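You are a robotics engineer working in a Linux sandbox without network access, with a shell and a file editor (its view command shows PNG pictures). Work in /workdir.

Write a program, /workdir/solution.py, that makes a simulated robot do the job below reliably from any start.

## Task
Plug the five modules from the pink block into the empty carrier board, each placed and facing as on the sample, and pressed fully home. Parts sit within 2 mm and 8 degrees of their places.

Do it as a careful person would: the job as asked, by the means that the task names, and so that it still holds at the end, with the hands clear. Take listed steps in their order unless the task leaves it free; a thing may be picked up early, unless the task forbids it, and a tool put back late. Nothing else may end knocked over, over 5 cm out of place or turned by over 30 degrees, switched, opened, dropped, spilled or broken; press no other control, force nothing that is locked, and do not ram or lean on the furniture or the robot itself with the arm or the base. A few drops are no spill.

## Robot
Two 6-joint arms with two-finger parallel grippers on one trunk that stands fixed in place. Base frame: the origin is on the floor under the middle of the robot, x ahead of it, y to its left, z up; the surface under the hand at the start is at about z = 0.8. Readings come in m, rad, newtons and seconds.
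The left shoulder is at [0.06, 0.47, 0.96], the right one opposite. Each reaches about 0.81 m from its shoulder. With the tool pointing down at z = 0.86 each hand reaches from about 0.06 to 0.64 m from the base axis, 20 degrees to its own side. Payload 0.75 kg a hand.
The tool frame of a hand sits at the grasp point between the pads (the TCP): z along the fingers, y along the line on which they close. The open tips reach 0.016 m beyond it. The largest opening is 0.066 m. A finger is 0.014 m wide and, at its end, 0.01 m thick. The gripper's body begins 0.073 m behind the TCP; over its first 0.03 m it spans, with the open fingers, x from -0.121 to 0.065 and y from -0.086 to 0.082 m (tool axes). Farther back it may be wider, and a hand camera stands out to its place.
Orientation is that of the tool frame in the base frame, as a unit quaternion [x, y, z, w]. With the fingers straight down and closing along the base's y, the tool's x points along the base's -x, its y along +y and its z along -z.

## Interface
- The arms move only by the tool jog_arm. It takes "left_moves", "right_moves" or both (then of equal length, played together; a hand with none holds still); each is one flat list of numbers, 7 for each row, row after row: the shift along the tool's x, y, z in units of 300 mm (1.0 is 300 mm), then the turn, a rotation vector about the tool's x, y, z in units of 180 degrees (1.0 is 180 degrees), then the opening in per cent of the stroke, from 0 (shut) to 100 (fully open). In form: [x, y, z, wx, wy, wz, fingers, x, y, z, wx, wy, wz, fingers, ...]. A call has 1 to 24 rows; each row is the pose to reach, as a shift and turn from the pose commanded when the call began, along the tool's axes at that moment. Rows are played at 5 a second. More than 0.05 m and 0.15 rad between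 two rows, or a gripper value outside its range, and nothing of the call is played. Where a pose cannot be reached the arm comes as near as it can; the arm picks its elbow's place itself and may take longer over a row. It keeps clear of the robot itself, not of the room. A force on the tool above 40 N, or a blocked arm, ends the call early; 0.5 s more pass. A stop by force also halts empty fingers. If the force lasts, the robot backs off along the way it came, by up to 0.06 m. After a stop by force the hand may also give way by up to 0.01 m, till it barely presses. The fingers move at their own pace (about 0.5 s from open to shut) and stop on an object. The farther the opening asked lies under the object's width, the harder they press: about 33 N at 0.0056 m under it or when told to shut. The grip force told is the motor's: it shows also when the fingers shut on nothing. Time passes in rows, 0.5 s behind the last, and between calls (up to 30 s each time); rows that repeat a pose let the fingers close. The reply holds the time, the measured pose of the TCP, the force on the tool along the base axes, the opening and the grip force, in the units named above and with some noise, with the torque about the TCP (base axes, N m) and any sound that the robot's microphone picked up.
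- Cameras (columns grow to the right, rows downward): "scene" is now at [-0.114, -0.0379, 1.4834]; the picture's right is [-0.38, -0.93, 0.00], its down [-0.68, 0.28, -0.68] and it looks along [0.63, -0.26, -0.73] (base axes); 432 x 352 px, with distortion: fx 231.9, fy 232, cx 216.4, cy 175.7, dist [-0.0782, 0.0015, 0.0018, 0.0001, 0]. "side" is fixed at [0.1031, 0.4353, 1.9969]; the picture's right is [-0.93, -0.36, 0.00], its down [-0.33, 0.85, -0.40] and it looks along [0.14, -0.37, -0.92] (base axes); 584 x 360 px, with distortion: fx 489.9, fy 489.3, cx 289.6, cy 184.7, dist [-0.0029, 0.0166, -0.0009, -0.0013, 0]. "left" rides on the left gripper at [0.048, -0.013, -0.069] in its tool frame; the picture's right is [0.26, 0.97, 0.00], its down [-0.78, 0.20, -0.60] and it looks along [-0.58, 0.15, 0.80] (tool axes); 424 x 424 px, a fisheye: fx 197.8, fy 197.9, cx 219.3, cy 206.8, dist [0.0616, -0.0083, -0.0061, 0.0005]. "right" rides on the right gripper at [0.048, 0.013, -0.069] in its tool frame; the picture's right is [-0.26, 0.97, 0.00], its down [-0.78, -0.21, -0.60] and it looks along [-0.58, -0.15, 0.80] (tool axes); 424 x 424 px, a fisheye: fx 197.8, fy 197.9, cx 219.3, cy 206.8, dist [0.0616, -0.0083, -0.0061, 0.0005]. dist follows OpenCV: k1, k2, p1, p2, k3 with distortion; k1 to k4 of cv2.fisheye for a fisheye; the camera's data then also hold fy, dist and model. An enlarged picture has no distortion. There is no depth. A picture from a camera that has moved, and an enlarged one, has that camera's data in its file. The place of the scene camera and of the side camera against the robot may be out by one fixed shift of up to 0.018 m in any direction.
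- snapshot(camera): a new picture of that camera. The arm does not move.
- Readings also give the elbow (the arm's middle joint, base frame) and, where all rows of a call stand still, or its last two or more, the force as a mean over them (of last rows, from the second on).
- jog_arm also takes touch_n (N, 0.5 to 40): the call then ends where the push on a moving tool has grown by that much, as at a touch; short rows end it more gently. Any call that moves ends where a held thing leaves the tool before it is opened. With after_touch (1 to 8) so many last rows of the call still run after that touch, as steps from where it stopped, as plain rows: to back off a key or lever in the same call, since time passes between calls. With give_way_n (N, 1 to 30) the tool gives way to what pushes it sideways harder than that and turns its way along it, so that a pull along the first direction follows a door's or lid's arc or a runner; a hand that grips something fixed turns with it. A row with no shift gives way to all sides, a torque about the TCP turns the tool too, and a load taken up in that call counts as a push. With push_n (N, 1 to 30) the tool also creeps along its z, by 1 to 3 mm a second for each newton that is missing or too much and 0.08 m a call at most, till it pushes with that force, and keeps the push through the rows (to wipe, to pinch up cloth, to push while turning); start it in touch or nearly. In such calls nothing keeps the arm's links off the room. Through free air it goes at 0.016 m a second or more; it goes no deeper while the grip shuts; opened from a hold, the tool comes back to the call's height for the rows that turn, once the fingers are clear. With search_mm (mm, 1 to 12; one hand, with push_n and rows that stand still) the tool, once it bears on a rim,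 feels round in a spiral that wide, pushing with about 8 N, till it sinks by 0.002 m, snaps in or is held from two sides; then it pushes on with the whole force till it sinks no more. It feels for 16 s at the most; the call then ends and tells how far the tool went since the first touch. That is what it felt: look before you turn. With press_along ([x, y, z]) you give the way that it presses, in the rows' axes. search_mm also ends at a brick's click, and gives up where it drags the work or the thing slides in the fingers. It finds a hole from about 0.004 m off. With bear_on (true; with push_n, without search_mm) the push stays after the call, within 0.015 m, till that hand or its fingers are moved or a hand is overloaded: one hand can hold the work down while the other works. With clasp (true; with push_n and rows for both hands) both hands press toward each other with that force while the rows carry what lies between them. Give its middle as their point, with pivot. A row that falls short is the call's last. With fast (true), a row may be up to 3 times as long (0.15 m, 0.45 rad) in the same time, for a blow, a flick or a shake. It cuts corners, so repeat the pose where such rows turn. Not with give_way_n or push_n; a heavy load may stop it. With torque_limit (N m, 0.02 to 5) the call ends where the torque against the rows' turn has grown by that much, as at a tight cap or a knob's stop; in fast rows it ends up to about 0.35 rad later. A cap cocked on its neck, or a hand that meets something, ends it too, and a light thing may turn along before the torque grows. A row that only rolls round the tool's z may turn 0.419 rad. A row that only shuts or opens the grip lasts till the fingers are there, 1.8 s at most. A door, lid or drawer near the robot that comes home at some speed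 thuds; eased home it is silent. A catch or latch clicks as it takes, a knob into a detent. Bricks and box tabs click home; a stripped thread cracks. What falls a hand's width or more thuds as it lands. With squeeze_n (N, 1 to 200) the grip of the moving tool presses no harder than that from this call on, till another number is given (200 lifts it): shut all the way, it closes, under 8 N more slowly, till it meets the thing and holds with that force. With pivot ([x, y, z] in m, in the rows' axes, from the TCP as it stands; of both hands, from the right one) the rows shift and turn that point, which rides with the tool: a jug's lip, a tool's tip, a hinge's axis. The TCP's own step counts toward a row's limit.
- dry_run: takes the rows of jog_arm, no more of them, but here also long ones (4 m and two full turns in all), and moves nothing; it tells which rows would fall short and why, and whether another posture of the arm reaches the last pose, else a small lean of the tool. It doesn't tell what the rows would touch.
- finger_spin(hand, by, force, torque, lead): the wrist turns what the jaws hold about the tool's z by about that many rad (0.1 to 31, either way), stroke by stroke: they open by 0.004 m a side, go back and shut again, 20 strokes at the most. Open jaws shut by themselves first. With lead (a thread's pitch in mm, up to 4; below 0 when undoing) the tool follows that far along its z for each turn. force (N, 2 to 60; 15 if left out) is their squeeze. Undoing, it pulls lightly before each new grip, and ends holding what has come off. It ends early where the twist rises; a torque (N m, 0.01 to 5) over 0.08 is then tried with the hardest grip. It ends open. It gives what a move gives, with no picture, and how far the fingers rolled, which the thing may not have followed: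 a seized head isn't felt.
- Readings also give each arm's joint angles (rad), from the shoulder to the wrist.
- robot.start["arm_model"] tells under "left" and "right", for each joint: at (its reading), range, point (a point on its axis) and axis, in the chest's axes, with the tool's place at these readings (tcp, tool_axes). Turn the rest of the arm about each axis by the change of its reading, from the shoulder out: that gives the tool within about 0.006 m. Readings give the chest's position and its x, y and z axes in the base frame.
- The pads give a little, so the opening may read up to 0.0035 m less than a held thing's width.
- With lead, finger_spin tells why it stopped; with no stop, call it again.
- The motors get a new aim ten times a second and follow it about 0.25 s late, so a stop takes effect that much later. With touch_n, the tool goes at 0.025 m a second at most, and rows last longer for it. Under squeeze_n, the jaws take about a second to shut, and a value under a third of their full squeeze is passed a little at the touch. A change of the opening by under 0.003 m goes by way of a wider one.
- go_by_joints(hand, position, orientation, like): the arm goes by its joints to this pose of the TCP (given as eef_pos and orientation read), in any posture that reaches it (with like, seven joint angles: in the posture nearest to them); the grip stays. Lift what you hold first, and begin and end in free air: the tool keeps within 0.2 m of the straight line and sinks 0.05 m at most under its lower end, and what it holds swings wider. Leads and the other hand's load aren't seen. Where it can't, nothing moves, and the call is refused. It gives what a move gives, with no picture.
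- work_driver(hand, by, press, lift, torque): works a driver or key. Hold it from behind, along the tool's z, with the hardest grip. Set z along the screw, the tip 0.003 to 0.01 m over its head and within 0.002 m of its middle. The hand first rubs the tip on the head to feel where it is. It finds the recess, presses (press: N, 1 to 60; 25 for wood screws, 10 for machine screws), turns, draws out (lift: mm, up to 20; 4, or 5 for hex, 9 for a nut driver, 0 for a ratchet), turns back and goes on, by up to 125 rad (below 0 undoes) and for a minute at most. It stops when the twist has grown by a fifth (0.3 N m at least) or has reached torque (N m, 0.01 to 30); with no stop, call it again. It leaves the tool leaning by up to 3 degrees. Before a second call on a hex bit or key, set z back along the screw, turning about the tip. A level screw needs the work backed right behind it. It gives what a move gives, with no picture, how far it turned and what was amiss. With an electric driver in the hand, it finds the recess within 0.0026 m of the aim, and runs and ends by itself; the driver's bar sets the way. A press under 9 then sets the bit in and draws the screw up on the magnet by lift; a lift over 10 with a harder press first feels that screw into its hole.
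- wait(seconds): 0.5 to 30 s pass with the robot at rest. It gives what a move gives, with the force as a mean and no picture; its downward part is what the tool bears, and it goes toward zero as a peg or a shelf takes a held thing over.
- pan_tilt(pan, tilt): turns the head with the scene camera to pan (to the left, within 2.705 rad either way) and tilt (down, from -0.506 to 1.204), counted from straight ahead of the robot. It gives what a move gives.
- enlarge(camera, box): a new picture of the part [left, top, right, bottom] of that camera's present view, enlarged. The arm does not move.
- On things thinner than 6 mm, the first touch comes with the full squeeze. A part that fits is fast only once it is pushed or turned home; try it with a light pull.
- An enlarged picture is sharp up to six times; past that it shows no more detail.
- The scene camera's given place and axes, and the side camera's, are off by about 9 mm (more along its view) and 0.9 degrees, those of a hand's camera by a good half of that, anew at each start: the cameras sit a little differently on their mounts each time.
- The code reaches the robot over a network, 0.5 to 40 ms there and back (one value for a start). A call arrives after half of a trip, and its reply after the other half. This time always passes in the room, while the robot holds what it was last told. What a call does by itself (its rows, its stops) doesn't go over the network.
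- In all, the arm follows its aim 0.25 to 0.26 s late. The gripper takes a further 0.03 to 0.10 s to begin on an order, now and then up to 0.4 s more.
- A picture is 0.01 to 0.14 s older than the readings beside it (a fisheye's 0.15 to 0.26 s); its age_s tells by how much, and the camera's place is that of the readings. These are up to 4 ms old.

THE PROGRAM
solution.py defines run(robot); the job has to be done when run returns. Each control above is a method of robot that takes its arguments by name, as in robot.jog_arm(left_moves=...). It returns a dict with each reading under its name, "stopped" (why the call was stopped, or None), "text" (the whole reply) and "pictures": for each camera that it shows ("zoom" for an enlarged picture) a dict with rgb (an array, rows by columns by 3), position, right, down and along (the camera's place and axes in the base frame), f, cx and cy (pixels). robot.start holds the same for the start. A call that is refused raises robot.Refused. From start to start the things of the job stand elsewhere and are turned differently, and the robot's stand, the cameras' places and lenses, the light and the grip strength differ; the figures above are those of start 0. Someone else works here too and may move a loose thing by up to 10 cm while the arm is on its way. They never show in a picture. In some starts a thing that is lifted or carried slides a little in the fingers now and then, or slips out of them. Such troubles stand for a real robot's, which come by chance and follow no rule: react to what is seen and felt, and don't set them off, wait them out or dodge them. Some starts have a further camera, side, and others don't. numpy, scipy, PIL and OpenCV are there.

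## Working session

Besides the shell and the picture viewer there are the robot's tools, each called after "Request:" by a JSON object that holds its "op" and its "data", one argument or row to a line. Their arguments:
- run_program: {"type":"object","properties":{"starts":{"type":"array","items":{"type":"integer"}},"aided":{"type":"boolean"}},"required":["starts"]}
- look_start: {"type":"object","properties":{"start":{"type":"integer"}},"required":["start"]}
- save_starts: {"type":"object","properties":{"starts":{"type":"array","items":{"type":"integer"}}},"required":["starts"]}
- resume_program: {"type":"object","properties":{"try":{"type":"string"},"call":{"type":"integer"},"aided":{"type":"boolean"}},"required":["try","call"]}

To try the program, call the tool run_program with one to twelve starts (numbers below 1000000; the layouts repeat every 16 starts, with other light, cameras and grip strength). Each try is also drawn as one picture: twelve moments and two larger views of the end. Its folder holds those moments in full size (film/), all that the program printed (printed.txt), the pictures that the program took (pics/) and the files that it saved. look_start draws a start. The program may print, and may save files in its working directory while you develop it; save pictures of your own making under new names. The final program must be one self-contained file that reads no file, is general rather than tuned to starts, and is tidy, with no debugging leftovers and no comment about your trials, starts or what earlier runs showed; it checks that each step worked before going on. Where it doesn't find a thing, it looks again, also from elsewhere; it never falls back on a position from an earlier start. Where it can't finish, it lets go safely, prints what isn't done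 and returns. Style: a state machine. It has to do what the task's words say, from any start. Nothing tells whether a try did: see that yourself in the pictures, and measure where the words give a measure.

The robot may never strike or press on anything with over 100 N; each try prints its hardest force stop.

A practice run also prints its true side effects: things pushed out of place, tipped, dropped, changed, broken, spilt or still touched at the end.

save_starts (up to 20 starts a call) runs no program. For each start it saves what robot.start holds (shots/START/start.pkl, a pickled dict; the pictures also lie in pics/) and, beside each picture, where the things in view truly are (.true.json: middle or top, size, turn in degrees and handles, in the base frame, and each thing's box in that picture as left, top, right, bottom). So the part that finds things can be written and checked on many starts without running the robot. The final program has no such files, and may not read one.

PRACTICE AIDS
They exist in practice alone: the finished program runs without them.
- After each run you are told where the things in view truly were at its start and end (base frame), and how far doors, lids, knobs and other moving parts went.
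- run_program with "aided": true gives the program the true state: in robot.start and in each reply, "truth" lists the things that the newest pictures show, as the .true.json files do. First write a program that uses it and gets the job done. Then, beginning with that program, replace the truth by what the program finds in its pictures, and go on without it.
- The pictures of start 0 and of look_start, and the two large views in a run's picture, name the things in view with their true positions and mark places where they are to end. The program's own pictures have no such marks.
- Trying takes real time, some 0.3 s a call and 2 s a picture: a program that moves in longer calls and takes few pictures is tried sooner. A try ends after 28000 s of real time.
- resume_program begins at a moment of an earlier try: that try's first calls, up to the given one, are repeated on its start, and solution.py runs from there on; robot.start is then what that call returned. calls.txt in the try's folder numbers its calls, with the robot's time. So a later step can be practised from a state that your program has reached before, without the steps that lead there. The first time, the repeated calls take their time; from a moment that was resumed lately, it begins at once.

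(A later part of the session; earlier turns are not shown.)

```bash
cd /workdir; cat src/00_head.py src/10_shapes.py src/20_vision.py
```

```text
"""Plug five modules into the carrier board, each placed and facing as on the sample.

Lengths are in mm, angles in rad, poses are 4 x 4 matrices.  The world frame is the robot's
base frame as the scene camera sees it; each arm is calibrated against the carrier board.
"""
import copy
import itertools
import math
from collections import Counter
from contextlib import suppress
from dataclasses import dataclass
from enum import Enum
from functools import cached_property

import cv2
import numpy as np
from scipy.optimize import least_squares
from scipy.spatial import ConvexHull
from scipy.spatial.transform import Rotation

DEG = math.pi / 180
X, Y, Z = np.eye(3)
TABLE = 800.0


# ---------------------------------------------------------------- poses

def frame(R=np.eye(3), p=(0, 0, 0)):
    T = np.eye(4)
    T[:3, :3], T[:3, 3] = R, p
    return T


def shift(p):
    return frame(p=p)


def inv(T):
    return frame(T[:3, :3].T, -T[:3, :3].T @ T[:3, 3])


def turn(vector):
    return cv2.Rodrigues(np.asarray(vector, float))[0]


def turn_of(R):
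    return Rotation.from_matrix(R).as_rotvec()


def apply(T, points):
    return np.asarray(points, float) @ T[:3, :3].T + T[:3, 3]


def norm(v):
    return np.linalg.norm(v, axis=-1)


def unit(v):
    return v / (norm(v)[..., None] + 1e-12)


def angle(a, b):
    return math.atan2(norm(np.cross(a, b)), np.dot(a, b))


def swing(a, b):
    """The smallest rotation that takes direction a to direction b."""
    return turn(unit(np.cross(a, b)) * angle(a, b))


def heading(R):
    """The turn about the vertical that is left of R when its tilt is taken out."""
    level = swing(R[:3, 2], Z) @ R[:3, :3]
    return math.atan2(level[1, 0], level[0, 0])


def offset(A, B):
    """Shift and rotation vector that take pose A to pose B."""
    return np.r_[B[:3, 3] - A[:3, 3], turn_of(B[:3, :3] @ A[:3, :3].T)]


def moved(T, step):
    return frame(turn(step[3:]) @ T[:3, :3], T[:3, 3] + step[:3])


def grid(xs, ys, z):
    x, y = np.meshgrid(xs, ys)
    return np.stack([x, y, np.full(x.shape, z)], -1).astype(float)


# ---------------------------------------------------------------- what the things look like

PAINT = dict(black=(20, 20, 20), white=(215, 215, 210), metal=(160, 160, 155), plate=(200, 205, 215),
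             red=(175, 25, 30), yellow=(210, 175, 20), blue=(20, 75, 170), green=(45, 125, 50),
             purple=(100, 30, 95), orange=(215, 130, 40), teal=(35, 135, 125), pink=(230, 150, 160),
             shade=(100, 45, 55), wood=(175, 150, 110))


def box(x, y, bottom, top, length, width):
    return np.array([(x + i * length / 2, y + j * width / 2, z)
                     for i in (-1, 1) for j in (-1, 1) for z in (bottom, top)])


def drum(x, y, bottom, top, radius, top_radius=None, sides=16):
    a = np.arange(sides) * 2 * math.pi / sides
    return np.vstack([np.c_[x + r * np.cos(a), y + r * np.sin(a), np.full(sides, z)]
                      for z, r in ((bottom, radius), (top, top_radius or radius))])


class Shape:
    """Convex parts (corners, paint, trust in their edges) and printed lines, with points along the edges."""

    def __init__(self, parts, lines=(), spacing=1.5):
        self.parts = parts
        self.corners = np.vstack([part[0] for part in parts])
        self.middle = (self.corners.min(0) + self.corners.max(0)) / 2
        self.radius = norm(self.corners - self.middle).max()
        self.paint = np.array([PAINT[part[1]] for part in parts], float)
        planes, edges = [], [(a, b, -1, 1, Z, -Z) for a, b in lines]
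        for k, (corners, _, trust) in enumerate(parts):
            hull = ConvexHull(corners)
            planes.append(np.unique(hull.equations.round(6), axis=0))
            for face, (triangle, neighbours) in enumerate(zip(hull.simplices, hull.neighbors)):
                for opposite, other in enumerate(neighbours):
                    n1, n2 = hull.equations[face, :3], hull.equations[other, :3]
                    if trust and other > face and n1 @ n2 < 0.9999:
                        edges.append((*corners[np.delete(triangle, opposite)], k, trust, n1, n2))
        self.first_plane = np.cumsum([0] + [len(p) for p in planes[:-1]])
        self.planes = np.vstack(planes)
        rows = [(a + (b - a) * (i + 0.5) / n, unit(b - a), *rest) for a, b, *rest in edges
                for n in [max(1, int(norm(b - a) / spacing))] for i in range(n)]
        self.points, self.along, self.owner, self.trust, self.face1, self.face2 = map(np.array, zip(*rows))

    def cast(self, eye, points):
        """For rays from the eye: how far before each point they meet a part, and which part (-1: none)."""
        slope = self.planes[:, :3] @ unit(points - eye).T
        slope[np.abs(slope) < 1e-9] = 1e-9
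        way = -(self.planes[:, :3] @ eye + self.planes[:, 3])[:, None] / slope
        enter = np.maximum.reduceat(np.where(slope < 0, way, -np.inf), self.first_plane)
        leave = np.minimum.reduceat(np.where(slope > 0, way, np.inf), self.first_plane)
        enter = np.where((enter < leave - 0.05) & (leave > 0), enter, np.inf)
        first = enter.min(0)
        return norm(points - eye) - first, np.where(np.isfinite(first), enter.argmin(0), -1)

    def height(self, R):
        """How high the middle lies when the shape rests on a level surface, turned by R."""
        return -((self.corners - self.middle) @ R[2, :3]).min()


BOARD_TOP = 12.0        # the carrier's face over the table
SOCKET_TOP = 9.0        # a socket's rim over the carrier's face
SEATED = 13.2           # a seated module's face over the carrier's face
PCB = 1.6               # thickness of a module's board
PLUG_END = 12.0         # a plug's end under the module's face
PLUG_WIDTH = 5.8


class Module:
    """A module in its own frame: the origin is the middle of its face, the plug lies along x."""

    def __init__(self, name, colour, size, socket, socket_length, fittings):
        self.name, self.colour, self.size = name, colour, np.array(size)
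        self.socket, self.socket_length = socket, socket_length
        self.board = (box(0, 0, -PCB, 0, *(self.size - 0.1)), colour, 1)
        plug = (box(0, 0, -PLUG_END, -PCB, socket_length - 4.4, PLUG_WIDTH), 'black', 0.3)
        self.shape = Shape([plug, self.board] + fittings, spacing=1.0)

    def seat(self, facing=0.0):
        return frame(turn(Z * facing), (*self.socket, SEATED))


def key(x, y, colour):
    return [(box(x, y, 0, 3.4, 6.3, 6.3), 'black', 1), (drum(x, y, 3.9, 7.0, 3.9), colour, 1)]


MODULES = [
    Module('controller', 'purple', (52, 22), (-22, 28.5), 35.2, [
        (box(-22.3, 0, 0, 3.3, 7.7, 7.3), 'metal', 0.3), (box(4, 0, 0, 1.1, 9, 8.9), 'black', 1),
        (box(-10, 0, 0, 1.1, 4, 4.9), 'black', 1), (box(19, 0, 0, 2.5, 4.2, 5.1), 'metal', 0.3)]),
    Module('radio', 'green', (32, 18), (40, 28.5), 16.2, [
        (box(-6, 0, 0, 2.8, 16.8, 14.8), 'metal', 0.5)]),
    Module('screen', 'blue', (32, 30), (0, -19.5), 24.2, [
        (box(0, 3.5, 0, 2.5, 28.8, 18.8), 'black', 1), (box(0, -10, 0, 0.2, 13.9, 8), 'orange', 1)]),
    Module('keypad', 'yellow', (30, 30), (45, -19.5), 28.2,
           key(0, 9, 'white') + key(9, 0, 'blue') + key(0, -9, 'black') + key(-9, 0, 'red')),
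    Module('thumbstick', 'red', (28, 30), (-45, -19.5), 20.2, [
        (box(0, 1, 0, 9.7, 15.7, 15.7), 'metal', 0.1), (box(0, -10.1, 0, 7.5, 9.8, 4.3), 'teal', 1),
        (drum(0, 1, 10, 15, 9, 5.3), 'black', 0.3), (drum(0, 1, 15, 23, 2.5, sides=8), 'black', 0),
        (drum(0, 1, 23, 25.5, 9), 'black', 0.5)]),
]


def board_shape(mounted):
    """A board in its own frame (origin in the middle of its face), with modules at the given poses."""
    parts = [(box(0, 0.6, -11.4, -7.8, 137.15, 122.6), 'plate', 0.3), (box(0, 0.5, -PCB, 0, 128, 87), 'white', 0)]
    lines = []
    for module in MODULES:
        parts.append((box(*module.socket, 0, SOCKET_TOP, module.socket_length, 10.2), 'black', 1))
        corners = box(*module.socket, 0.02, 0.02, *(module.size - 0.17))[[0, 2, 6, 4]]
        lines += zip(corners, np.roll(corners, 1, 0))
    for module, pose in mounted.items():
        parts += [(apply(pose, corners), paint, trust) for corners, paint, trust in module.shape.parts[1:]]
    return Shape(parts, lines, spacing=2.0)


BOARD = board_shape({})
SAMPLE = board_shape({module: module.seat() for module in MODULES})
SAMPLE_SPACE = Shape([(box(0, 2, -BOARD_TOP, 40, 140, 130), 'white', 1)], spacing=20)
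BLOCK_TOP = 9.0
BLOCK = Shape([(box(0, 0, -BLOCK_TOP, -0.2, 103.9, 155.9), 'shade', 0), (box(0, 0, -0.2, 0, 104, 156), 'pink', 1),
               (box(0, 0, 0, 0.1, 32, 6.5), 'shade', 1)]
              + [(box(x, y, 0, 0.1, 19, 6.5), 'shade', 0.3) for x in (-26, 26) for y in (-52, 52)], spacing=2.0)
TIP = 16.0              # the ends of the pads beyond the tool's origin


def finger_shape(gap, length=44.0):
    """Both fingers as they look, in the tool frame, from their tips back over the given length."""
    tip = np.array([(x, gap / 2 + y, 14.6) for x in (-1.3, 8.7) for y in (-0.25, 1.55)])
    root = np.array([(x, gap / 2 + y, -29.4) for x in (-17.1, 17.6) for y in (4.25, 20.7)])
    finger = np.vstack([tip, tip + (root - tip) * length / 44])
    return Shape([(finger * (1, side, 1), 'black', 1) for side in (-1, 1)], spacing=1.0)


# ---------------------------------------------------------------- pictures

class View:
    """A picture with its lens, the camera's pose, and what stands in the way: (shape, pose) pairs."""

    def __init__(self, picture):
        self.rgb = np.asarray(picture['rgb'], np.float32)
        self.size = np.array(self.rgb.shape[1::-1])
        self.focus = np.array([picture['f'], picture.get('fy', picture['f'])])
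        self.centre = np.array([picture['cx'], picture['cy']])
        self.model, self.dist = picture.get('model'), picture.get('dist')
        u, _, vt = np.linalg.svd(np.array([picture['right'], picture['down'], picture['along']], float).T)
        self.pose = frame(u @ vt, 1000 * np.asarray(picture['position']))
        self.screens = []

    @property
    def eye(self):
        return self.pose[:3, 3]

    def project(self, points):
        local = (points - self.eye) @ self.pose[:3, :3]
        xy, z, k = local[..., :2], local[..., 2:], self.dist
        if self.model == 'fisheye':
            a = np.arctan2(norm(xy)[..., None], z)
            xy = unit(xy) * a * (1 + k[0] * a**2 + k[1] * a**4 + k[2] * a**6 + k[3] * a**8)
        else:
            xy = xy / np.maximum(z, 1.0)
            if k is not None:
                r2 = np.minimum((xy**2).sum(-1, keepdims=True), 2.5)
                xy = xy * (1 + k[0] * r2 + k[1] * r2**2)
        return xy * self.focus + self.centre

    def shows(self, points, screens=()):
        """Which of these points lie in the picture with nothing known in front of them."""
        flat = points.reshape(-1, 3)
        pixels = self.project(flat)
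        shown = np.all((pixels >= 3) & (pixels <= self.size - 4), axis=-1)
        for shape, pose in [*self.screens, *screens]:
            local = inv(pose)
            shown &= shape.cast(apply(local, self.eye), apply(local, flat))[0] < 0
        return shown.reshape(points.shape[:-1])

    def colours(self, points):
        """The picture laid onto a grid of points."""
        pixels = self.project(points)
        pitch = np.median(norm(np.diff(pixels, axis=1)))
        return sample(cv2.GaussianBlur(self.rgb, (0, 0), min(0.35 * pitch, 8) + 0.01), pixels)


def sample(image, pixels):
    pixels = pixels.astype(np.float32)
    return cv2.remap(image, pixels[..., 0], pixels[..., 1], cv2.INTER_LINEAR, borderMode=cv2.BORDER_REPLICATE)


def tone(rgb):
    """Brightness and two colour contrasts, with most of the shading taken out."""
    r, g, b = np.moveaxis(np.asarray(rgb, np.float32), -1, 0)
    level = (r + g + b) / 3 + 30
    return np.stack([0.6 * np.log(level), (r - g) / 1.414 / level, (r + g - 2 * b) / 2.449 / level], -1)


def grain(tones):
    """The direction of the edges, whichever side is the brighter; glare leaves it much as it is."""
    dx, dy = cv2.Scharr(tones, -1, 1, 0) / 32, cv2.Scharr(tones, -1, 0, 1) / 32
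    xx, yy, xy = (dx * dx).sum(-1), (dy * dy).sum(-1), (dx * dy).sum(-1)
    return np.stack([xx - yy, 2 * xy], -1) / (xx + yy + 0.05**2)[..., None]


# ---------------------------------------------------------------- finding a shape by its colours

def sketch(shape, T, size, scale, ground):
    """The shape at pose T in a camera's frame, drawn on a ground: (tones, the weight of each pixel)."""
    canvas = np.empty((2 * size, 2 * size, 4), np.uint8)
    canvas[:] = (*PAINT[ground], 0)
    eye = inv(T)[:3, 3]
    ends = np.cumsum([len(part[0]) for part in shape.parts])[:-1]
    corners = apply(T, shape.corners)
    pixels = np.split(((corners[:, :2] / corners[:, 2:] * 2 * scale + size - 0.5) * 16).astype(np.int32), ends)
    order = [(np.sign(eye[2]) * part[0][0, 2], -norm(part[0].mean(0) - eye), k) for k, part in enumerate(shape.parts)]
    for *_, k in sorted(order):
        cv2.fillConvexPoly(canvas, cv2.convexHull(pixels[k]), (*shape.paint[k], 255), cv2.LINE_8, 4)
    canvas = cv2.resize(canvas, (size, size), interpolation=cv2.INTER_AREA)
    rim = np.ones((2 * (size // 14) + 1,) * 2, np.uint8)
    return tone(canvas[..., :3]), cv2.dilate(canvas[..., 3], rim).astype(np.float32) / 255


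def correlate(image, sketches, weights):
    """The weighted correlation of every window of the image with every sketch."""
    count, size, _, channels = np.shape(sketches)
    windows = np.lib.stride_tricks.sliding_window_view(image - image.mean((0, 1)), (size, size), (0, 1))
    windows = windows.reshape(-1, channels, size * size)
    sketches = np.reshape(sketches, (count, -1, channels)).transpose(0, 2, 1)
    weights = np.reshape(weights, (count, -1))
    weights = weights / weights.sum(1, keepdims=True)
    sketches = sketches - (sketches * weights[:, None]).sum(2, keepdims=True)
    weighted = sketches * weights[:, None]
    spread = (windows**2).sum(1) @ weights.T - sum((windows[:, c] @ weights.T)**2 for c in range(channels))
    own = (weighted * sketches).sum((1, 2))
    products = windows.reshape(len(windows), -1) @ weighted.reshape(count, -1).T
    return products / np.sqrt(np.maximum(spread, 0.15 * own) * own)


def match(view, shape, place, turns, span, size=28):
    """Slide sketches of the shape, its middle within span of the place, over the picture.

    Gives the best correlation and the pose for each of the turns."""
    distance = norm(place - view.eye)
    along = (place - view.eye) / distance
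    right = unit(np.cross(along, Z + 1e-3 * X))
    camera = frame(np.c_[right, np.cross(along, right), along], view.eye)
    pitch = 2.2 * shape.radius / size
    slack = round(span / pitch)
    steps = (np.arange(size + 2 * slack) - (size - 1) / 2 - slack) * pitch
    points = apply(camera, grid(steps, steps, distance))
    tones, shown = tone(view.colours(points)), view.shows(points)
    tones[~shown] = np.median(tones[shown], axis=0) if shown.any() else 0
    border = np.median(np.vstack([tones[0], tones[-1], tones[:, 0], tones[:, -1]]), axis=0)
    grounds = ('wood', 'pink', 'white') if shape.radius < 50 else ('wood',)
    ground = min(grounds, key=lambda paint: norm((tone(PAINT[paint]) - border)[1:]))
    poses = [frame(R, place - R @ shape.middle) for R in turns]
    sketches, weights = zip(*(sketch(shape, inv(camera) @ T, size, distance / pitch, ground) for T in poses))
    by_grain = correlate(grain(tones) * shown[..., None], [grain(drawn) for drawn in sketches], weights)
    scores = np.maximum((correlate(tones, sketches, weights) + by_grain) / 2, 0.8 * by_grain)
    found = []
    for T, column in zip(poses, scores.T):
        down, across = np.array(divmod(column.argmax(), 2 * slack + 1)) - slack
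        found.append((float(column.max()), shift(camera[:3, :2] @ (across, down) * pitch) @ T))
    return found


def likeness(view, shape, T):
    """How well the picture's colours agree with the shape at this very pose, from -1 to 1."""
    return match(view, shape, apply(T, shape.middle), [T[:3, :3]], 0, size=56)[0][0]


def at_height(view, point, z):
    """The point moved along its line of sight to the height z."""
    return view.eye + (point - view.eye) * (z - view.eye[2]) / (point[2] - view.eye[2])


def painted(view, module, T):
    """The share of the module's bare board that shows the module's colour; the white of glare counts half."""
    points = grid(*np.outer(module.size, np.linspace(-0.45, 0.45, 14)), -PCB / 2).reshape(-1, 3)
    bare = (module.shape.cast(apply(inv(T), view.eye), points)[1] == 1) & view.shows(apply(T, points))
    light, *hue = tone(sample(view.rgb, view.project(apply(T, points))[None])[0]).T
    wanted = unit(tone(PAINT[module.colour])[1:])
    along, across = wanted @ hue, np.abs((-wanted[1], wanted[0]) @ np.array(hue))
    glare = (np.hypot(*hue) < 0.17) & (light > tone((80, 80, 80))[0])
    return np.maximum(along > 0.08 + 0.8 * across, 0.5 * glare)[bare].mean() if bare.any() else 0


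def spots(view, centre, span, count):
    """Places near the table where something of a module's size stands out from what is around it."""
    steps = np.arange(-span, span + 1, 3.0)
    points = grid(centre[0] + steps, centre[1] + steps, TABLE + PLUG_END)
    shown = view.shows(points)
    colours = view.colours(points)
    ground = cv2.medianBlur(colours.astype(np.uint8), 25)
    strength = np.clip(norm(tone(colours) - tone(ground)) - 0.06, 0, 0.15).astype(np.float32) * shown
    strength = cv2.GaussianBlur(strength, (0, 0), 3) - cv2.GaussianBlur(strength, (0, 0), 11)
    peaks = (strength == cv2.dilate(strength, np.ones((9, 9), np.uint8))) & (strength > 0.015)
    return points[peaks][np.argsort(-strength[peaks])[:count]]


# ---------------------------------------------------------------- fitting a shape to its edges

def outline(view, shape, T, screens):
    """The shape's edge points that should show: index, pixel, outward normal, paint inside and outside."""
    eye = apply(inv(T), view.eye)
    rays = shape.points - eye
    index = np.flatnonzero((shape.face1 * rays).sum(1) * (shape.face2 * rays).sum(1) < 0)
    points, printed = shape.points[index], shape.owner[index] < 0
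    out = unit(np.cross(shape.along[index], points - eye))
    out[(out * (shape.face1 + shape.face2)[index]).sum(1) < 0] *= -1
    pixel = out * norm(points - eye)[:, None] / view.focus[0]
    beyond = shape.cast(eye, points + 2 * pixel)[1]
    inside = shape.paint[shape.owner[index]]
    outside = np.where(beyond[:, None] >= 0, shape.paint[beyond], np.nan)
    shown = shape.cast(eye, points + 0.05 * out)[0] < 0.3
    shown[~printed] &= ~(np.abs(inside - outside).sum(1) < 60)[~printed]
    shown[printed] &= (outside.sum(1) > 400)[printed]
    shown[printed] &= shape.cast(eye, (points - 3 * pixel)[printed])[1] == beyond[printed]
    for side in (-1, 1):
        shown[shown] = view.shows(apply(T, (points + side * (0.6 * out + 2 * pixel))[shown]), screens)
    pixels = view.project(apply(T, points))
    tangent = unit(view.project(apply(T, points + 0.1 * shape.along[index])) - pixels)
    normal = np.c_[tangent[:, 1], -tangent[:, 0]]
    normal[((view.project(apply(T, points + pixel)) - pixels) * normal).sum(1) < 0] *= -1
    return [a[shown] for a in (index, pixels, normal, inside, outside)]


def find_edges(view, pixels, normal, inside, outside, printed, reach):
    """The three likeliest edges across each outline point: their offsets in pixels and their strengths."""
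    steps = np.arange(-reach - 3, reach + 3.01, 0.5)
    across = pixels[:, None] + steps[:, None] * normal[:, None]
    tangent = np.c_[-normal[:, 1], normal[:, 0]][:, None]
    profile = sum(sample(view.rgb, across + d * tangent) for d in (-1.5, -0.5, 0.5, 1.5)) / 4
    colour = {d: profile[:, 6 + d:len(steps) - 6 + d] for d in range(-5, 6)}
    inner, outer = (colour[-3] + colour[-4]) / 2, (colour[3] + colour[4]) / 2
    expected = tone(inside)[:, None] - np.where(np.isnan(outside[:, None]), tone(outer), tone(outside)[:, None])
    change = tone(inner) - tone(outer)
    contrast = np.maximum((change * unit(expected)).sum(-1), 0.6 * np.minimum(norm(change), 0.25))
    slope = ((colour[-1] - colour[1]) * unit(inner - outer)).sum(-1)
    strength = np.clip(contrast / 0.25, 0, 1) * np.clip(slope / 14, 0, 1)
    grey = {d: c[printed].mean(-1) for d, c in colour.items()}
    flank = np.minimum(grey[-5], grey[5])
    slope[printed] = (grey[-3] + grey[3]) / 2 - (grey[-1] + 2 * grey[0] + grey[1]) / 4
    strength[printed] = np.clip((flank - grey[0]) / (0.12 * flank + 4), 0, 1)
    before, at, after = slope[:, :-2], slope[:, 1:-1], slope[:, 2:]
    strength = np.where((at >= before) & (at > after) & (strength[:, 1:-1] > 0.15), strength[:, 1:-1], 0)
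    places = steps[7:-7] + 0.25 * np.clip((before - after) / np.minimum(before - 2 * at + after, -1e-6), -1, 1)
    best = np.argsort(-strength * (1 + 1e-4 * at), axis=1)[:, :3]
    return np.take_along_axis(places, best, 1), np.take_along_axis(strength, best, 1)


@dataclass
class Fit:
    pose: np.ndarray
    edges: float = 0.0      # the share of the outline that lies on edges in the picture
    doubt: float = 99.0     # mm, for one pixel of error in the edges
    colours: float = 0.0

    @property
    def score(self):
        return (self.edges + self.colours) / 2


FREE = (20, 20, 20, 0.3, 0.3, 0.3)              # how far a fit may shift and turn from its start
LEVEL = (20, 20, 20, 0.002, 0.002, 0.3)
SLIDING = (5, 5, 0.7, 0.005, 0.005, 0.02)
NEAR = (10, 10, 10, 0.02, 0.02, 0.02)
FIXED = (1.5, 1.5, 0.5, 0.003, 0.003, 0.01)


def fit_edges(view, shape, start, reaches=(12, 6, 3, 2), screens=(), leeway=FREE):
    """Move the shape from the start pose until its outline lies on the picture's edges."""
    T = start
    spring = np.diag(1 / np.square(leeway))
    for reach in reaches:
        index, pixels, normal, inside, outside = outline(view, shape, T, screens)
        if len(index) < 12:
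            return Fit(T)
        places, strengths = find_edges(view, pixels, normal, inside, outside, shape.owner[index] < 0, reach)
        trust, rows = shape.trust[index], np.arange(len(index))
        for width in np.geomspace(reach, max(0.5, reach / 5), 5):
            points = apply(T, shape.points[index])
            now = view.project(points)
            miss = places - ((now - pixels) * normal).sum(1)[:, None]
            weight = strengths / (1 + (miss / width)**2)**2
            chosen = weight.argmax(1)
            miss, weight = miss[rows, chosen], weight[rows, chosen] * trust / max(width, 1)**2
            gradient = np.stack([((view.project(points + 0.01 * e) - now) * normal).sum(1) * 100 for e in (X, Y, Z)], 1)
            J = np.c_[gradient, np.cross(points - T[:3, 3], gradient)]
            H = J.T @ (J * weight[:, None]) + spring
            T = moved(T, np.linalg.solve(H, J.T @ (weight * miss) - spring @ offset(start, T)))
    on_edge = (np.abs(miss) < 1.2) & (strengths[rows, chosen] > 0)
    variance = np.diag(np.linalg.inv(H)) @ np.repeat((1, 15**2), 3)
    return Fit(T, float(np.average(on_edge, weights=trust)), math.sqrt(variance))


def fit_whole(view, shape, start, reaches, leeway=FREE):
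    """Fit the edges, then judge the colours too."""
    fit = fit_edges(view, shape, start, reaches, leeway=leeway)
    fit.colours = likeness(view, shape, fit.pose)
    return fit


def turns_of(tilts, step):
    """Rotations by each tilt (degrees) toward several sides, at headings a step (degrees) apart."""
    return [turn(Z * yaw * DEG) @ turn(np.array([math.cos(side), math.sin(side), 0]) * tilt * DEG)
            for tilt, sides in tilts for side in np.arange(sides) * 2 * math.pi / sides
            for yaw in range(0, 360, step)]


UPRIGHT = turns_of([(0, 1)], 10)
ROUGH = turns_of([(0, 1)], 20) + turns_of([(50, 2), (100, 2), (180, 1)], 30)
TIPPED = turns_of([(20, 4), (40, 4), (65, 4), (100, 8), (135, 4), (180, 1)], 15)


def fit_resting(view, shape, place, turns, span, tries=2, floor=TABLE):
    """Fit a shape that rests near the place in one of the given turns."""
    guesses = []
    for _, T in sorted(match(view, shape, place, turns, span), key=lambda found: -found[0]):
        if len(guesses) < tries and all(norm(offset(T, other)[3:]) > 28 * DEG for other in guesses):
            middle = apply(T, shape.middle)
            guesses.append(shift(at_height(view, middle, floor + shape.height(T)) - middle) @ T)
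    reach = min(16, max(4, round(0.1 * shape.radius * view.focus[0] / norm(place - view.eye))))
    fits = [fit_whole(view, shape, T, (reach, reach, max(3, reach // 2), 3, 2)) for T in guesses]
    return max(fits, key=lambda fit: fit.score)


def levelled(T):
    return frame(turn(Z * heading(T)), T[:3, 3])


def identify(view, module, place, span, floor, expected=None):
    """The module near the place, standing or tipped in any way; None if the picture does not show it."""
    shape = module.shape
    fit = fit_resting(view, shape, place, UPRIGHT, span, 3, floor)
    if expected is not None:
        fits = fit_whole(view, shape, expected, (16, 10, 6, 3, 2)), fit_resting(view, shape, place, [expected[:3, :3]], span, 1, floor)
        known = max(fits, key=lambda fit: fit.score)
        fit = known if known.score > fit.score - 0.03 else fit
    level = fit_whole(view, shape, levelled(fit.pose), (5, 3, 2), LEVEL)
    if level.score > fit.score - 0.03:
        fit = level
    if fit.score < 0.75 or fit is not level:
        tipped = fit_resting(view, shape, place, TIPPED, span, 5, floor)
        if tipped.score > fit.score + 0.04:
            fit = tipped
    plausible = fit.edges > 0.68 and fit.colours > 0.28 and fit.score > 0.57
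    return fit if plausible and painted(view, module, fit.pose) > 0.3 else None


def fit_fingers(view, fingers, tool):
    """Fit the dark fingers, whose place before the camera is only roughly known."""
    index, _, normal, *_ = outline(view, fingers, tool, ())
    points, normal = apply(tool, fingers.points[index[::3]]), normal[::3]
    light = np.log(cv2.GaussianBlur(view.rgb.max(-1), (0, 0), 3) + 30)
    shifts = np.array(list(itertools.product(np.arange(-15, 15.1, 1.5), repeat=3)))
    pixels = view.project(points + shifts[:, None])
    contrast = np.clip(sample(light, pixels + 5 * normal) - sample(light, pixels - 5 * normal), -1, 0.8)
    return fit_edges(view, fingers, shift(shifts[contrast.mean(1).argmax()]) @ tool, (12, 8, 4, 3, 2), leeway=NEAR)
```

```bash
cd /workdir; cat src/30_arm.py src/40_plan.py
```

```text
# ---------------------------------------------------------------- the robot

DOWN = np.diag([-1.0, 1.0, -1.0])
FLANGE = np.array([[0.0, 0.0, 1.0], [0.0, 1.0, 0.0], [-1.0, 0.0, 0.0]])
FULL_GAP = 66.1
GRIPPER_BODY = np.array([(x, side * y, z) for side in (-1, 0, 1) for x, y, z in [
    (-110, 25, -95), (-121, 25, -119), (-70, 25, -80), (66, 25, -80), (55, 25, -68), (-25, 86, -73), (25, 86, -73)]], float)
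JOINT_LOW = np.array([-2.9, -2.6, 0.42, -1.7, 0.35, -2.9])
JOINT_HIGH = np.array([2.9, -0.1, 2.6, 1.7, 2.1, 2.9])
JOINT_EASE = np.array([0.1, 0.1, 0.4, 0.2, 0.15, 0.1])      # the distance from a limit at which a joint works well
USUAL_LEADS = np.array([[-0.003, -0.035, -0.014, 0, 0, 0],  # how far a joint's aim lies from it as it turns back
                        [0.003, -0.004, 0.001, 0, 0, 0]])   # and as it turns forward
FEEDBACK = np.array([0.7, 0.7, 0.5, 0.4, 0.3, 0.5])         # the share of each joint's lag made up for in a step


class Setback(Exception):
    """A step did not work out; the message says what was seen or felt."""


def pointing(yaw, lean=(0, 0)):
    """A tool pointing down, turned by the yaw, its wrist leaning by the given angles toward x and y."""
    return turn(np.cross(Z, (*lean, 0))) @ turn(Z * yaw) @ DOWN


class Body:
    """The robot's calls, its newest readings and the sounds it has heard."""

    def __init__(self, robot):
        self.robot, self.readings, self.sounds = robot, robot.start, []

    def call(self, name, **arguments):
        try:
            reply = getattr(self.robot, name)(**arguments)
        except self.robot.Refused as refusal:
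            raise Setback(f'{name} was refused: {refusal}') from refusal
        if 'left_eef_pos' in reply:
            self.readings = reply
        if reply.get('heard'):
            self.sounds.append(str(reply['heard']))
        return reply

    def enlarge(self, camera, lens, place, radius):
        """An enlarged picture of a ball round the place; lens is the camera's whole view, at its present pose."""
        along = unit(place - lens.eye)
        right = unit(np.cross(along, lens.pose[:3, 1]))
        a = np.linspace(0, 2 * math.pi, 16)[:, None]
        pixels = lens.project(place + radius * (np.cos(a) * right + np.sin(a) * np.cross(along, right)))
        low = np.clip(pixels.min(0), 0, lens.size - 40)
        high = np.clip(pixels.max(0) + 1, low + 30, lens.size)
        return View(self.call('enlarge', camera=camera, box=[int(v) for v in (*low, *high)])['pictures']['zoom'])


class Head:
    """The scene camera."""

    def __init__(self, body):
        self.body = body
        self.lens = View(body.readings['pictures']['scene'])

    def face(self, place):
        way = place - self.lens.eye
        self.body.call('pan_tilt', pan=math.atan2(way[1], way[0]), tilt=min(1.2, math.atan2(-way[2], norm(way[:2]))))
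        self.body.call('wait', seconds=0.5)
        self.lens = View(self.body.call('snapshot', camera='scene')['pictures']['scene'])

    def look(self, place, radius):
        return self.body.enlarge('scene', self.lens, place, radius)


class Arm:
    """One arm with its gripper and camera.

    The motors' readings differ from where the fingers truly are.  Poses named 'read' or 'aim' are
    in the readings' terms; all others are true poses, by way of the calibration in self.errors.
    """

    def __init__(self, body, hand):
        self.body, self.hand = body, hand
        start = body.readings
        model = start['arm_model'][hand]
        chest = frame(np.transpose(start['chest axes']), 1000 * np.array(start['chest position']))
        joints = apply(chest, 1000 * np.array([*model['point'], model['tcp']]))
        self.shoulder = joints[1]
        self.side = np.sign(self.shoulder[1])
        self.upper, self.fore, self.wrist = norm(np.diff(joints[[1, 3, 5, 7]], axis=0))
        self.errors = np.zeros(15)      # joint offsets, the tool's shift and turn, the arm's shift
        self.sightings = []
        self.aim = self.read()
        self.wanted = None              # the joint angles that the last steering step was to reach
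        self.astray = True              # whether the robot's own aim is unknown, as at first and after a stop
        self.leads = USUAL_LEADS.copy()
        self.friction = 0.0             # the push that is read while the tool sinks freely
        self.opening = self.gap
        self.lens = View(start['pictures'][hand])
        self.given_mount = inv(self.aim) @ self.lens.pose
        self.mount = self.given_mount

    # -- kinematics

    def chain(self, a):
        upper = turn(Z * a[0]) @ turn(Y * a[1])
        fore = upper @ turn(Y * a[2])
        hand = fore @ turn(X * a[3]) @ turn(Y * a[4]) @ turn(X * a[5])
        reach = self.upper * upper[:, 0] + self.fore * fore[:, 0] + self.wrist * hand[:, 0]
        return frame(hand @ FLANGE, self.shoulder + reach)

    def angles(self, T):
        """The joint angles for a pose, or for each of a stack of poses."""
        x, y, z = np.moveaxis(T[..., :3, 3] - self.wrist * T[..., :3, 2] - self.shoulder, -1, 0)
        cosine = (x * x + y * y + z * z - self.upper**2 - self.fore**2) / (2 * self.upper * self.fore)
        bend = np.arccos(np.clip(cosine, -1, math.cos(0.3)))
        waist = np.arctan2(y, x)
        shoulder = -np.arctan2(z, np.hypot(x, y)) - np.arctan2(self.fore * np.sin(bend), self.upper + self.fore * np.cos(bend))
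        slope = shoulder + bend
        along = np.stack([np.cos(waist) * np.cos(slope), np.sin(waist) * np.cos(slope), -np.sin(slope)], -1)
        across = np.stack([-np.sin(waist), np.cos(waist), 0 * waist], -1)
        R = np.stack([along, across, np.cross(along, across)], -2) @ T[..., :3, :3] @ FLANGE.T
        return np.stack([waist, shoulder, bend, np.arctan2(R[..., 1, 0], -R[..., 2, 0]),
                         np.arccos(np.clip(R[..., 0, 0], -1, 1)), np.arctan2(R[..., 0, 1], R[..., 0, 2])], -1)

    def true(self, read, errors=None):
        e = self.errors if errors is None else errors
        return shift(e[12:]) @ self.chain(self.angles(read) + e[:6]) @ frame(turn(e[9:12]), e[6:9])

    def joints_for(self, T):
        e = self.errors
        return self.angles(shift(-e[12:]) @ T @ inv(frame(turn(e[9:12]), e[6:9]))) - e[:6]

    def ease(self, T):
        """How well the arm reaches the pose: below 0 not at all, from 1 on with ease."""
        a = self.joints_for(T)
        return (np.minimum(a - JOINT_LOW, JOINT_HIGH - a) / JOINT_EASE).min(-1)

    def learn(self, view, seen, known):
        """Refine the calibration from a landmark that lies at the known pose and was seen at another."""
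        self.sightings.append((self.angles(view.read), known @ inv(seen) @ view.tool))
        usual = np.repeat((0.02, 0.06, 1, 0.006, 20), 3)
        scatter = np.repeat((0.6, 0.003), 3)

        def misfit(x):
            e = x * usual
            before, after = shift(e[12:]), frame(turn(e[9:12]), e[6:9])
            return np.concatenate([x, *(offset(before @ self.chain(a + e[:6]) @ after, tool) / scatter
                                        for a, tool in self.sightings)])
        self.errors = usual * least_squares(misfit, self.errors / usual, loss='soft_l1', f_scale=2, max_nfev=12).x

    # -- readings

    def reading(self, name):
        return self.body.readings[f'{self.hand}_{name}']

    def read(self):
        return frame(Rotation.from_quat(self.reading('orientation')).as_matrix(), 1000 * np.array(self.reading('eef_pos')))

    @property
    def tool(self):
        return self.true(self.read())

    @property
    def gap(self):
        return 1000 * self.reading('finger_gap')

    @property
    def push(self):
        """The upward force on the tool, with the joints' friction in it."""
        return self.reading('force')[2]

    def look(self, place, radius):
        self.lens.pose = self.tool @ self.mount
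        view = self.body.enlarge(self.hand, self.lens, place, radius)
        view.read = view.pose @ inv(self.given_mount)
        view.tool = self.true(view.read)
        view.pose = view.tool @ self.mount
        view.screens = [(finger_shape(self.gap, 75), view.tool)]
        return view

    def viewpoints(self, place, distances):
        """Poses in reach from which the camera sees the place between the open fingers, nearest first."""
        outward = unit((place - self.shoulder)[:2])
        eye, poses = self.mount[:3, 3], []
        for distance, through, lean, yaw in itertools.product(distances, (28, -10), (0, 15, 30), range(0, 360, 30)):
            R = pointing(yaw * DEG, -outward * lean * DEG)
            sight = unit((through, 0, TIP) - eye)
            if (R @ sight)[2] < -0.6:
                poses.append(frame(R, place - R @ (eye + distance * sight)))
        return [T for T in poses if T[2, 3] > TABLE + 90 and apply(T, GRIPPER_BODY)[:, 2].min() > TABLE + 110
                and T[0, 3] > 200 and self.ease(shift(Z * 30) @ T) > 0.6]

    # -- motion

    def play(self, aims, opening=None, **options):
        """Play rows of aims; a stop on the way raises a Setback."""
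        self.opening = min(self.opening if opening is None else opening, FULL_GAP)
        for first in range(0, len(aims), 24):
            rows, origin = [], inv(self.aim)
            for aim in aims[first:first + 24]:
                step = origin @ aim
                rows += [*step[:3, 3] / 300, *turn_of(step[:3, :3]) / math.pi, 100 * (self.opening / FULL_GAP)]
            reply = self.body.call('jog_arm', **{f'{self.hand}_moves': [float(v) for v in rows]}, **options)
            self.aim = aim
            if reply['stopped']:
                self.aim, self.wanted, self.astray = self.read(), None, True
                raise Setback(f'the {self.hand} arm stopped: {reply["stopped"]}')

    def path(self, A, B, stride=25):
        """Aims from A to B on a straight line, turning the way that the wrist can follow."""
        yaw = heading(A[:3, :3] @ DOWN)
        change = self.angles(B) - self.angles(A)
        sweep = change[0] - change[5]
        sweep += (heading(B[:3, :3] @ DOWN) - yaw - sweep + math.pi) % (2 * math.pi) - math.pi
        rotation = math.hypot(sweep, angle(A[:3, 2], B[:3, 2]))
        count = max(1, math.ceil(max(norm(B[:3, 3] - A[:3, 3]) / stride, rotation / 0.11)))
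        return [frame(swing(Z, -(A + (B - A) * s)[:3, 2]) @ turn(Z * (yaw + sweep * s)) @ DOWN, (A + (B - A) * s)[:3, 3])
                for s in np.arange(1, count + 1) / count]

    def move(self, *poses, opening=None):
        """Go through the poses on straight lines, each big joint's aim leading the way that it turns."""
        track = [self.read()]
        for T in poses:
            track += self.path(track[-1], self.chain(self.joints_for(T)))
        joints = self.angles(np.array(track))
        turning = np.diff(joints, axis=0)
        joints += np.where(np.vstack([turning[0], turning]) > 0, self.leads[1], self.leads[0])
        aims = self.path(self.aim, self.chain(joints[0]), 47) + [self.chain(a) for a in joints[1:]]
        self.wanted = None
        self.play(aims + aims[-1:], opening)
        lead = self.angles(self.aim) - self.angles(self.read())
        for joint, turned in enumerate(turning[-1, :3]):
            if abs(turned) > 0.012:
                self.leads[int(turned > 0), joint] += 0.4 * (lead[joint] - self.leads[int(turned > 0), joint])

    def travel(self, T, height, opening=None):
        """Go up, across with the tool at least that high over the table, and down to the pose."""
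        here = self.tool
        top = max(TABLE + height, min(here[2, 3], T[2, 3]))
        corners = [shift(Z * (top - P[2, 3])) @ P for P in (here, T) if P[2, 3] < top - 3]
        self.move(*corners, T, opening=opening)

    def park(self):
        T = frame(pointing(0), (330, self.side * 450, TABLE + 240))
        if norm(offset(self.tool, T)[:3]) > 60:
            self.travel(T, 130)

    def steer(self, T):
        """One short step toward the pose; each joint's aim leads by what friction has lately held back.

        The shoulder is slow to turn back, so the tool rather leans a little about its tip."""
        now, wanted = self.angles(self.read()), self.joints_for(T)
        if wanted[1] < now[1]:
            tip = shift(apply(T, Z * TIP))
            axis = unit(np.cross(Z, T[:3, 3] - self.shoulder))
            for_lean = lambda a: self.joints_for(tip @ frame(turn(axis * a)) @ inv(tip) @ T)
            lean = 0.01 * (now[1] - wanted[1]) / (for_lean(0.01)[1] - wanted[1])
            if abs(lean) < 1.2 * DEG:
                wanted = for_lean(lean)
        last = now if self.wanted is None else self.wanted
        lead = self.angles(self.aim) - last + FEEDBACK * (last - now)
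        if wanted[1] > now[1] + 0.002:
            lead[1] = max(lead[1], self.leads[1, 1] - 0.002)
        if wanted[1] < now[1] - 0.003:
            lead[1] = min(lead[1], self.leads[0, 1] + 0.002)
        self.wanted = wanted
        self.play(self.path(self.aim, self.chain(wanted + lead), 12))

    def height_over(self, T):
        return self.tool[2, 3] - T[2, 3]

    def lower(self, T, step):
        """Steer down the vertical through the pose until there or held up; gives the height that is left."""
        height, stalls = self.height_over(T), 0
        miss = offset(self.tool, T)
        if norm(miss[:2]) > 5 or norm(miss[3:]) > 2 * DEG:
            self.move(shift(Z * (height + 8)) @ T, shift(Z * height) @ T)
            height = self.height_over(T)
        while height > 0.6 and stalls < (2 if self.push > self.friction + 3.5 else 4):
            stride = min(2.0 if stalls else step, height)
            self.steer(shift(Z * (height - stride)) @ T)
            sunk, height = height - self.height_over(T), self.height_over(T)
            stalls = stalls + 1 if sunk < max(0.3, 0.2 * stride) else 0
            if sunk > 2.5 and sunk > 0.8 * stride:
                self.friction = self.push
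        return height

    def centre(self, T, within):
        """Steer until the tool is that near the vertical through the pose, or as near as it comes."""
        for _ in range(6):
            miss = offset(self.tool, T)
            if norm(miss[:2]) < within and norm(miss[3:]) < 1.6 * DEG:
                return
            self.steer(shift(-Z * miss[2]) @ T)

    def grip(self, opening):
        self.play([self.aim] * 3, opening)

    def relax(self):
        """Stop pressing on whatever the tool touches."""
        self.wanted = None
        self.play(self.path(self.aim, self.read()))

    def back_off(self):
        """Rise clear of the table and, where need be, agree with the robot on the aim."""
        rise = TABLE + (110 if self.astray else 70) - self.tool[2, 3]
        if rise > 0:
            self.move(shift(Z * rise) @ self.tool)
        if self.astray:
            aim = self.read()
            self.body.call('go_by_joints', hand=self.hand, position=(aim[:3, 3] / 1000).tolist(),
                           orientation=Rotation.from_matrix(aim[:3, :3]).as_quat().tolist(),
                           like=list(self.reading('joint angles')))
            self.aim, self.astray = aim, False

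# ---------------------------------------------------------------- the bench and the choice of moves

class Bench:
    """What is known of the things on the table."""

    def __init__(self):
        self.carrier = self.sample = self.block = None
        self.facing = {}        # module: its turn on the sample
        self.loose = {}         # module: its pose
        self.mounted = {}       # module: its pose on the carrier

    def seat(self, module):
        return self.carrier @ module.seat(self.facing[module])

    def without_others(self, module):
        """The bench as it will be if this module is left to the last."""
        later = copy.copy(self)
        later.loose = {module: self.loose[module]}
        later.mounted = {m: m.seat(self.facing[m]) for m in MODULES if m is not module}
        return later

    def things(self, but=None):
        """(shape, pose) of all that has been found."""
        things = [(BOARD, self.carrier), (SAMPLE_SPACE, self.sample), (BLOCK, self.block)]
        return [thing for thing in things if thing[1] is not None] + self.modules(but)

    def modules(self, but=None):
        poses = {**self.loose, **{module: self.carrier @ pose for module, pose in self.mounted.items()}}
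        return [(module.shape, pose) for module, pose in poses.items() if module is not but]


class Relief:
    """The heights of the given things on a 1 mm grid over the table."""

    CORNER, SIZE = np.array([0, -800]), np.array([1000, 1600])

    def __init__(self, things):
        heights = np.full(self.SIZE, TABLE, np.float32)
        parts = [apply(pose, part[0]) for shape, pose in things for part in shape.parts]
        for corners in sorted(parts, key=lambda corners: corners[:, 2].max()):
            cells = (corners[:, :2] - self.CORNER)[:, ::-1].round().astype(np.int32)
            cv2.fillConvexPoly(heights, cv2.convexHull(cells), corners[:, 2].max())
        self.widened = {0: heights}

    def at(self, points, room=0):
        """The greatest height within that much room of each point."""
        if room not in self.widened:
            disc = cv2.getStructuringElement(cv2.MORPH_ELLIPSE if room < 10 else cv2.MORPH_RECT, (2 * room + 1,) * 2)
            self.widened[room] = cv2.dilate(self.widened[0], disc)
        cells = np.clip((points[..., :2] - self.CORNER).round().astype(int), 0, self.SIZE - 1)
        return self.widened[room][cells[..., 0], cells[..., 1]]

    def clearance(self, points, room):
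        return (points[..., 2] - self.at(points, room)).min(-1)


# Points on one finger: x, y outward from its inner face, z.  The pad is swept in closing; then comes the flared part.
PAD = [(x, y, TIP) for x in (-7, -2.3, 2.3, 7) for y in (0, 5, 10)] + [(x, y, TIP - 8) for x in (-7, 7) for y in (0, 10)]
FLARE = [(x * width, y, z) for x in (-1, 1) for width, depth, z in ((10, 11, -4), (14, 16, -17), (18, 21, -30), (20, 28, -50))
         for y in (3, depth)]
FINGER = np.array(PAD + FLARE, float)
SIGHT = np.array([-0.47, 0, 0.88])      # the way from a hand's camera to what it takes, in the tool frame
GRASP = np.dtype([('pose', float, (4, 4)), ('width', float), ('room', float), ('depth', float), ('cost', float),
                  ('plain', bool)])


def grasps_of(module):
    """Ways to hold the module's board by two opposite edges: the tool's pose in the module's frame, and more."""
    grasps = []
    for quarter, pitch in itertools.product(range(4), range(-180, 180, 6)):
        level = pointing(quarter * math.pi / 2)
        R = level @ turn(Y * pitch * DEG)
        edge_on = 4 * max(0, 1 - abs((R @ SIGHT)[2]) / 0.5)
        for (depth, shallow), (slide, aside), (room, tight) in itertools.product(
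                ((5.5, 0), (2.5, 1.5)), ((0, 0), (-5, 1.2), (5, 1.2), (-9, 3), (9, 3)), ((5, 0), (3, 1))):
            pose = frame(R, slide * level[:, 0] - Z * PCB / 2 - (TIP - depth) * R[:, 2])
            cost = shallow + aside + tight
            grasps.append((pose, module.size[1 - quarter % 2], room, depth, cost + quarter % 2 + edge_on, cost == 0))
    return np.array(grasps, GRASP)


@dataclass
class Move:
    """One module to be taken by one arm, either to its seat or to a rest on the pink block."""
    cost: float
    module: Module
    arm: Arm
    grasp: np.void
    rest: np.ndarray = None     # the pose of setting down in the block's frame; None for the seat


class Planner:
    """Chooses for one module the arm, the grasp and, where no grasp reaches both ends, a rest in between."""

    RELAY = 5.0             # the cost of setting a module down and taking it anew

    def __init__(self, bench, arms, module, failures):
        self.bench, self.arms, self.module, self.failures = bench, arms, module, failures
        self.relief = Relief(bench.things(but=module))
        self.grasps = grasps_of(module)

    def effort(self, arm, poses, grasps):
        """For each pose of the module and each grasp: how hard it is for the arm to be there."""
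        tools = poses[:, None] @ grasps['pose']
        lean = np.arccos(np.clip(-tools[..., 2, 2], -1, 1))
        cost = np.full(lean.shape, np.inf)
        index = np.nonzero(lean < 56 * DEG)
        ease = np.minimum(arm.ease(tools[index]), arm.ease(shift(Z * 35) @ tools[index]))
        index, ease = tuple(i[ease > 0] for i in index), ease[ease > 0]
        tools, grasps = tools[index], grasps[index[1]]
        finger = np.tile(FINGER, (len(tools), 1, 1))
        finger[..., 1] += grasps['width'][:, None] / 2 + grasps['room'][:, None] * (FINGER[:, 1] > 0)
        fingers, body = (points @ tools[:, :3, :3].transpose(0, 2, 1) + tools[:, None, :3, 3]
                         for points in (np.concatenate([finger, finger * (1, -1, 1)], 1), GRIPPER_BODY))
        touching = -0.5 - self.relief.clearance(fingers, 1)
        cost[index] = ((lean[index] / (20 * DEG))**2 + 5 * np.clip(1 - ease, 0, 1)**2
                       + 1.5 * np.clip(1 - self.relief.clearance(fingers, 3) / 2, 0, 1)
                       + np.where(touching > 0, 15 + 5 * touching, 0)
                       + 4 * np.clip((TABLE + 45 - body[..., 2].min(-1)) / 25, 0, 1)
                       + np.where(self.relief.clearance(body, 15) < 6, np.inf, 0))
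        for hand, failed in self.failures:
            alike = (norm(tools[:, :3, 3] - failed[:3, 3]) < 15) & (tools[:, :3, 0] @ failed[:3, 0] > 0.97)
            cost[index] += 3 * alike * (hand == arm.hand)
        return cost

    @cached_property
    def rests(self):
        """Poses to set the module down in, in the block's frame; how it then lies; and what each costs up to the seat."""
        shape, block = self.module.shape, self.bench.block
        propped = math.atan2(PLUG_END - PCB, self.module.size[1] / 2 - PLUG_WIDTH / 2)
        tilts = [(0 * X, 0 * X, 0)]
        for side in (-1, 1):
            tilts += [(side * X * propped, side * X * propped, 2), (side * Y * 15 * DEG, 0 * X, 6),
                      (side * X * 78 * DEG, side * X * propped, 7)]
        spots = [np.array([x, y, 0.0]) for x in (-30, 0, 30) for y in (-26, 26)]
        spots = [spot for spot in spots if self.relief.at(apply(block, spot), 36) < block[2, 3] + 1]
        released, lying, risk = [], [], []
        for spot, yaw, (before, after, cost) in itertools.product(spots, range(0, 360, 20), tilts):
            for poses, tilt in ((released, before), (lying, after)):
                R = turn(Z * yaw * DEG) @ turn(tilt)
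                poses.append(frame(R, spot + Z * shape.height(R) - R @ shape.middle))
            risk.append(cost + self.RELAY)
        released, lying = np.reshape(released, (-1, 4, 4)), np.reshape(lying, (-1, 4, 4))
        plain = self.grasps[self.grasps['plain']]
        taking, leaving, seating = (np.hstack([self.effort(arm, poses, plain) for arm in self.arms]) for poses in
                                    (block @ lying, block @ released, self.bench.seat(self.module)[None]))
        taking += np.tile(plain['cost'], len(self.arms))
        onward = seating
        for _ in range(3):
            remaining = risk + (taking + onward).min(1)
            onward = np.minimum(seating, (leaving + remaining[:, None]).min(0, initial=np.inf))
        return released, remaining

    def best(self, arm, grasps, taking, bound=np.inf):
        """The best move with one of these grasps, given the cost of taking with each; none above the bound is sought."""
        lever = norm(grasps['pose'][:, :2, 3] + grasps['pose'][:, :2, 2] * (TIP - grasps['depth'][:, None]))
        seating = taking + self.effort(arm, self.bench.seat(self.module)[None], grasps)[0] + (lever / 3.3)**2
        move = Move(seating.min(), self.module, arm, grasps[seating.argmin()])
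        chosen = np.flatnonzero(taking + self.RELAY + 1 < min(move.cost, bound))
        if len(chosen):
            rests, remaining = self.rests
            chosen = chosen[np.argsort(taking[chosen])[:200]]
            costs = taking[chosen] + self.effort(arm, self.bench.block @ rests, grasps[chosen]) + remaining[:, None]
            if costs.min(initial=np.inf) < move.cost:
                rest, grasp = np.unravel_index(costs.argmin(), costs.shape)
                move = Move(costs.min(), self.module, arm, grasps[chosen[grasp]], rests[rest])
        return move

    def move(self, arm, bound=np.inf, keep=None):
        """The arm's best move for the module as it lies; keep is a pose of the tool whose turn is preferred."""
        pose = self.bench.loose[self.module]
        taking = self.grasps['cost'] + self.effort(arm, pose[None], self.grasps)[0]
        if keep is not None:
            taking += 2 * (((pose @ self.grasps['pose'])[:, :3, :3] * keep[:3, :3]).sum((1, 2)) < 1 + 2 * math.cos(15 * DEG))
        return self.best(arm, self.grasps, taking, bound)

    def easiest(self):
        """The best move of either arm; direct ones are tried first, as they rule out most of the rests."""
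        move = min((self.move(arm, 0) for arm in self.arms), key=lambda move: move.cost)
        for arm in self.arms:
            move = min(move, self.move(arm, move.cost), key=lambda move: move.cost)
        return move
```

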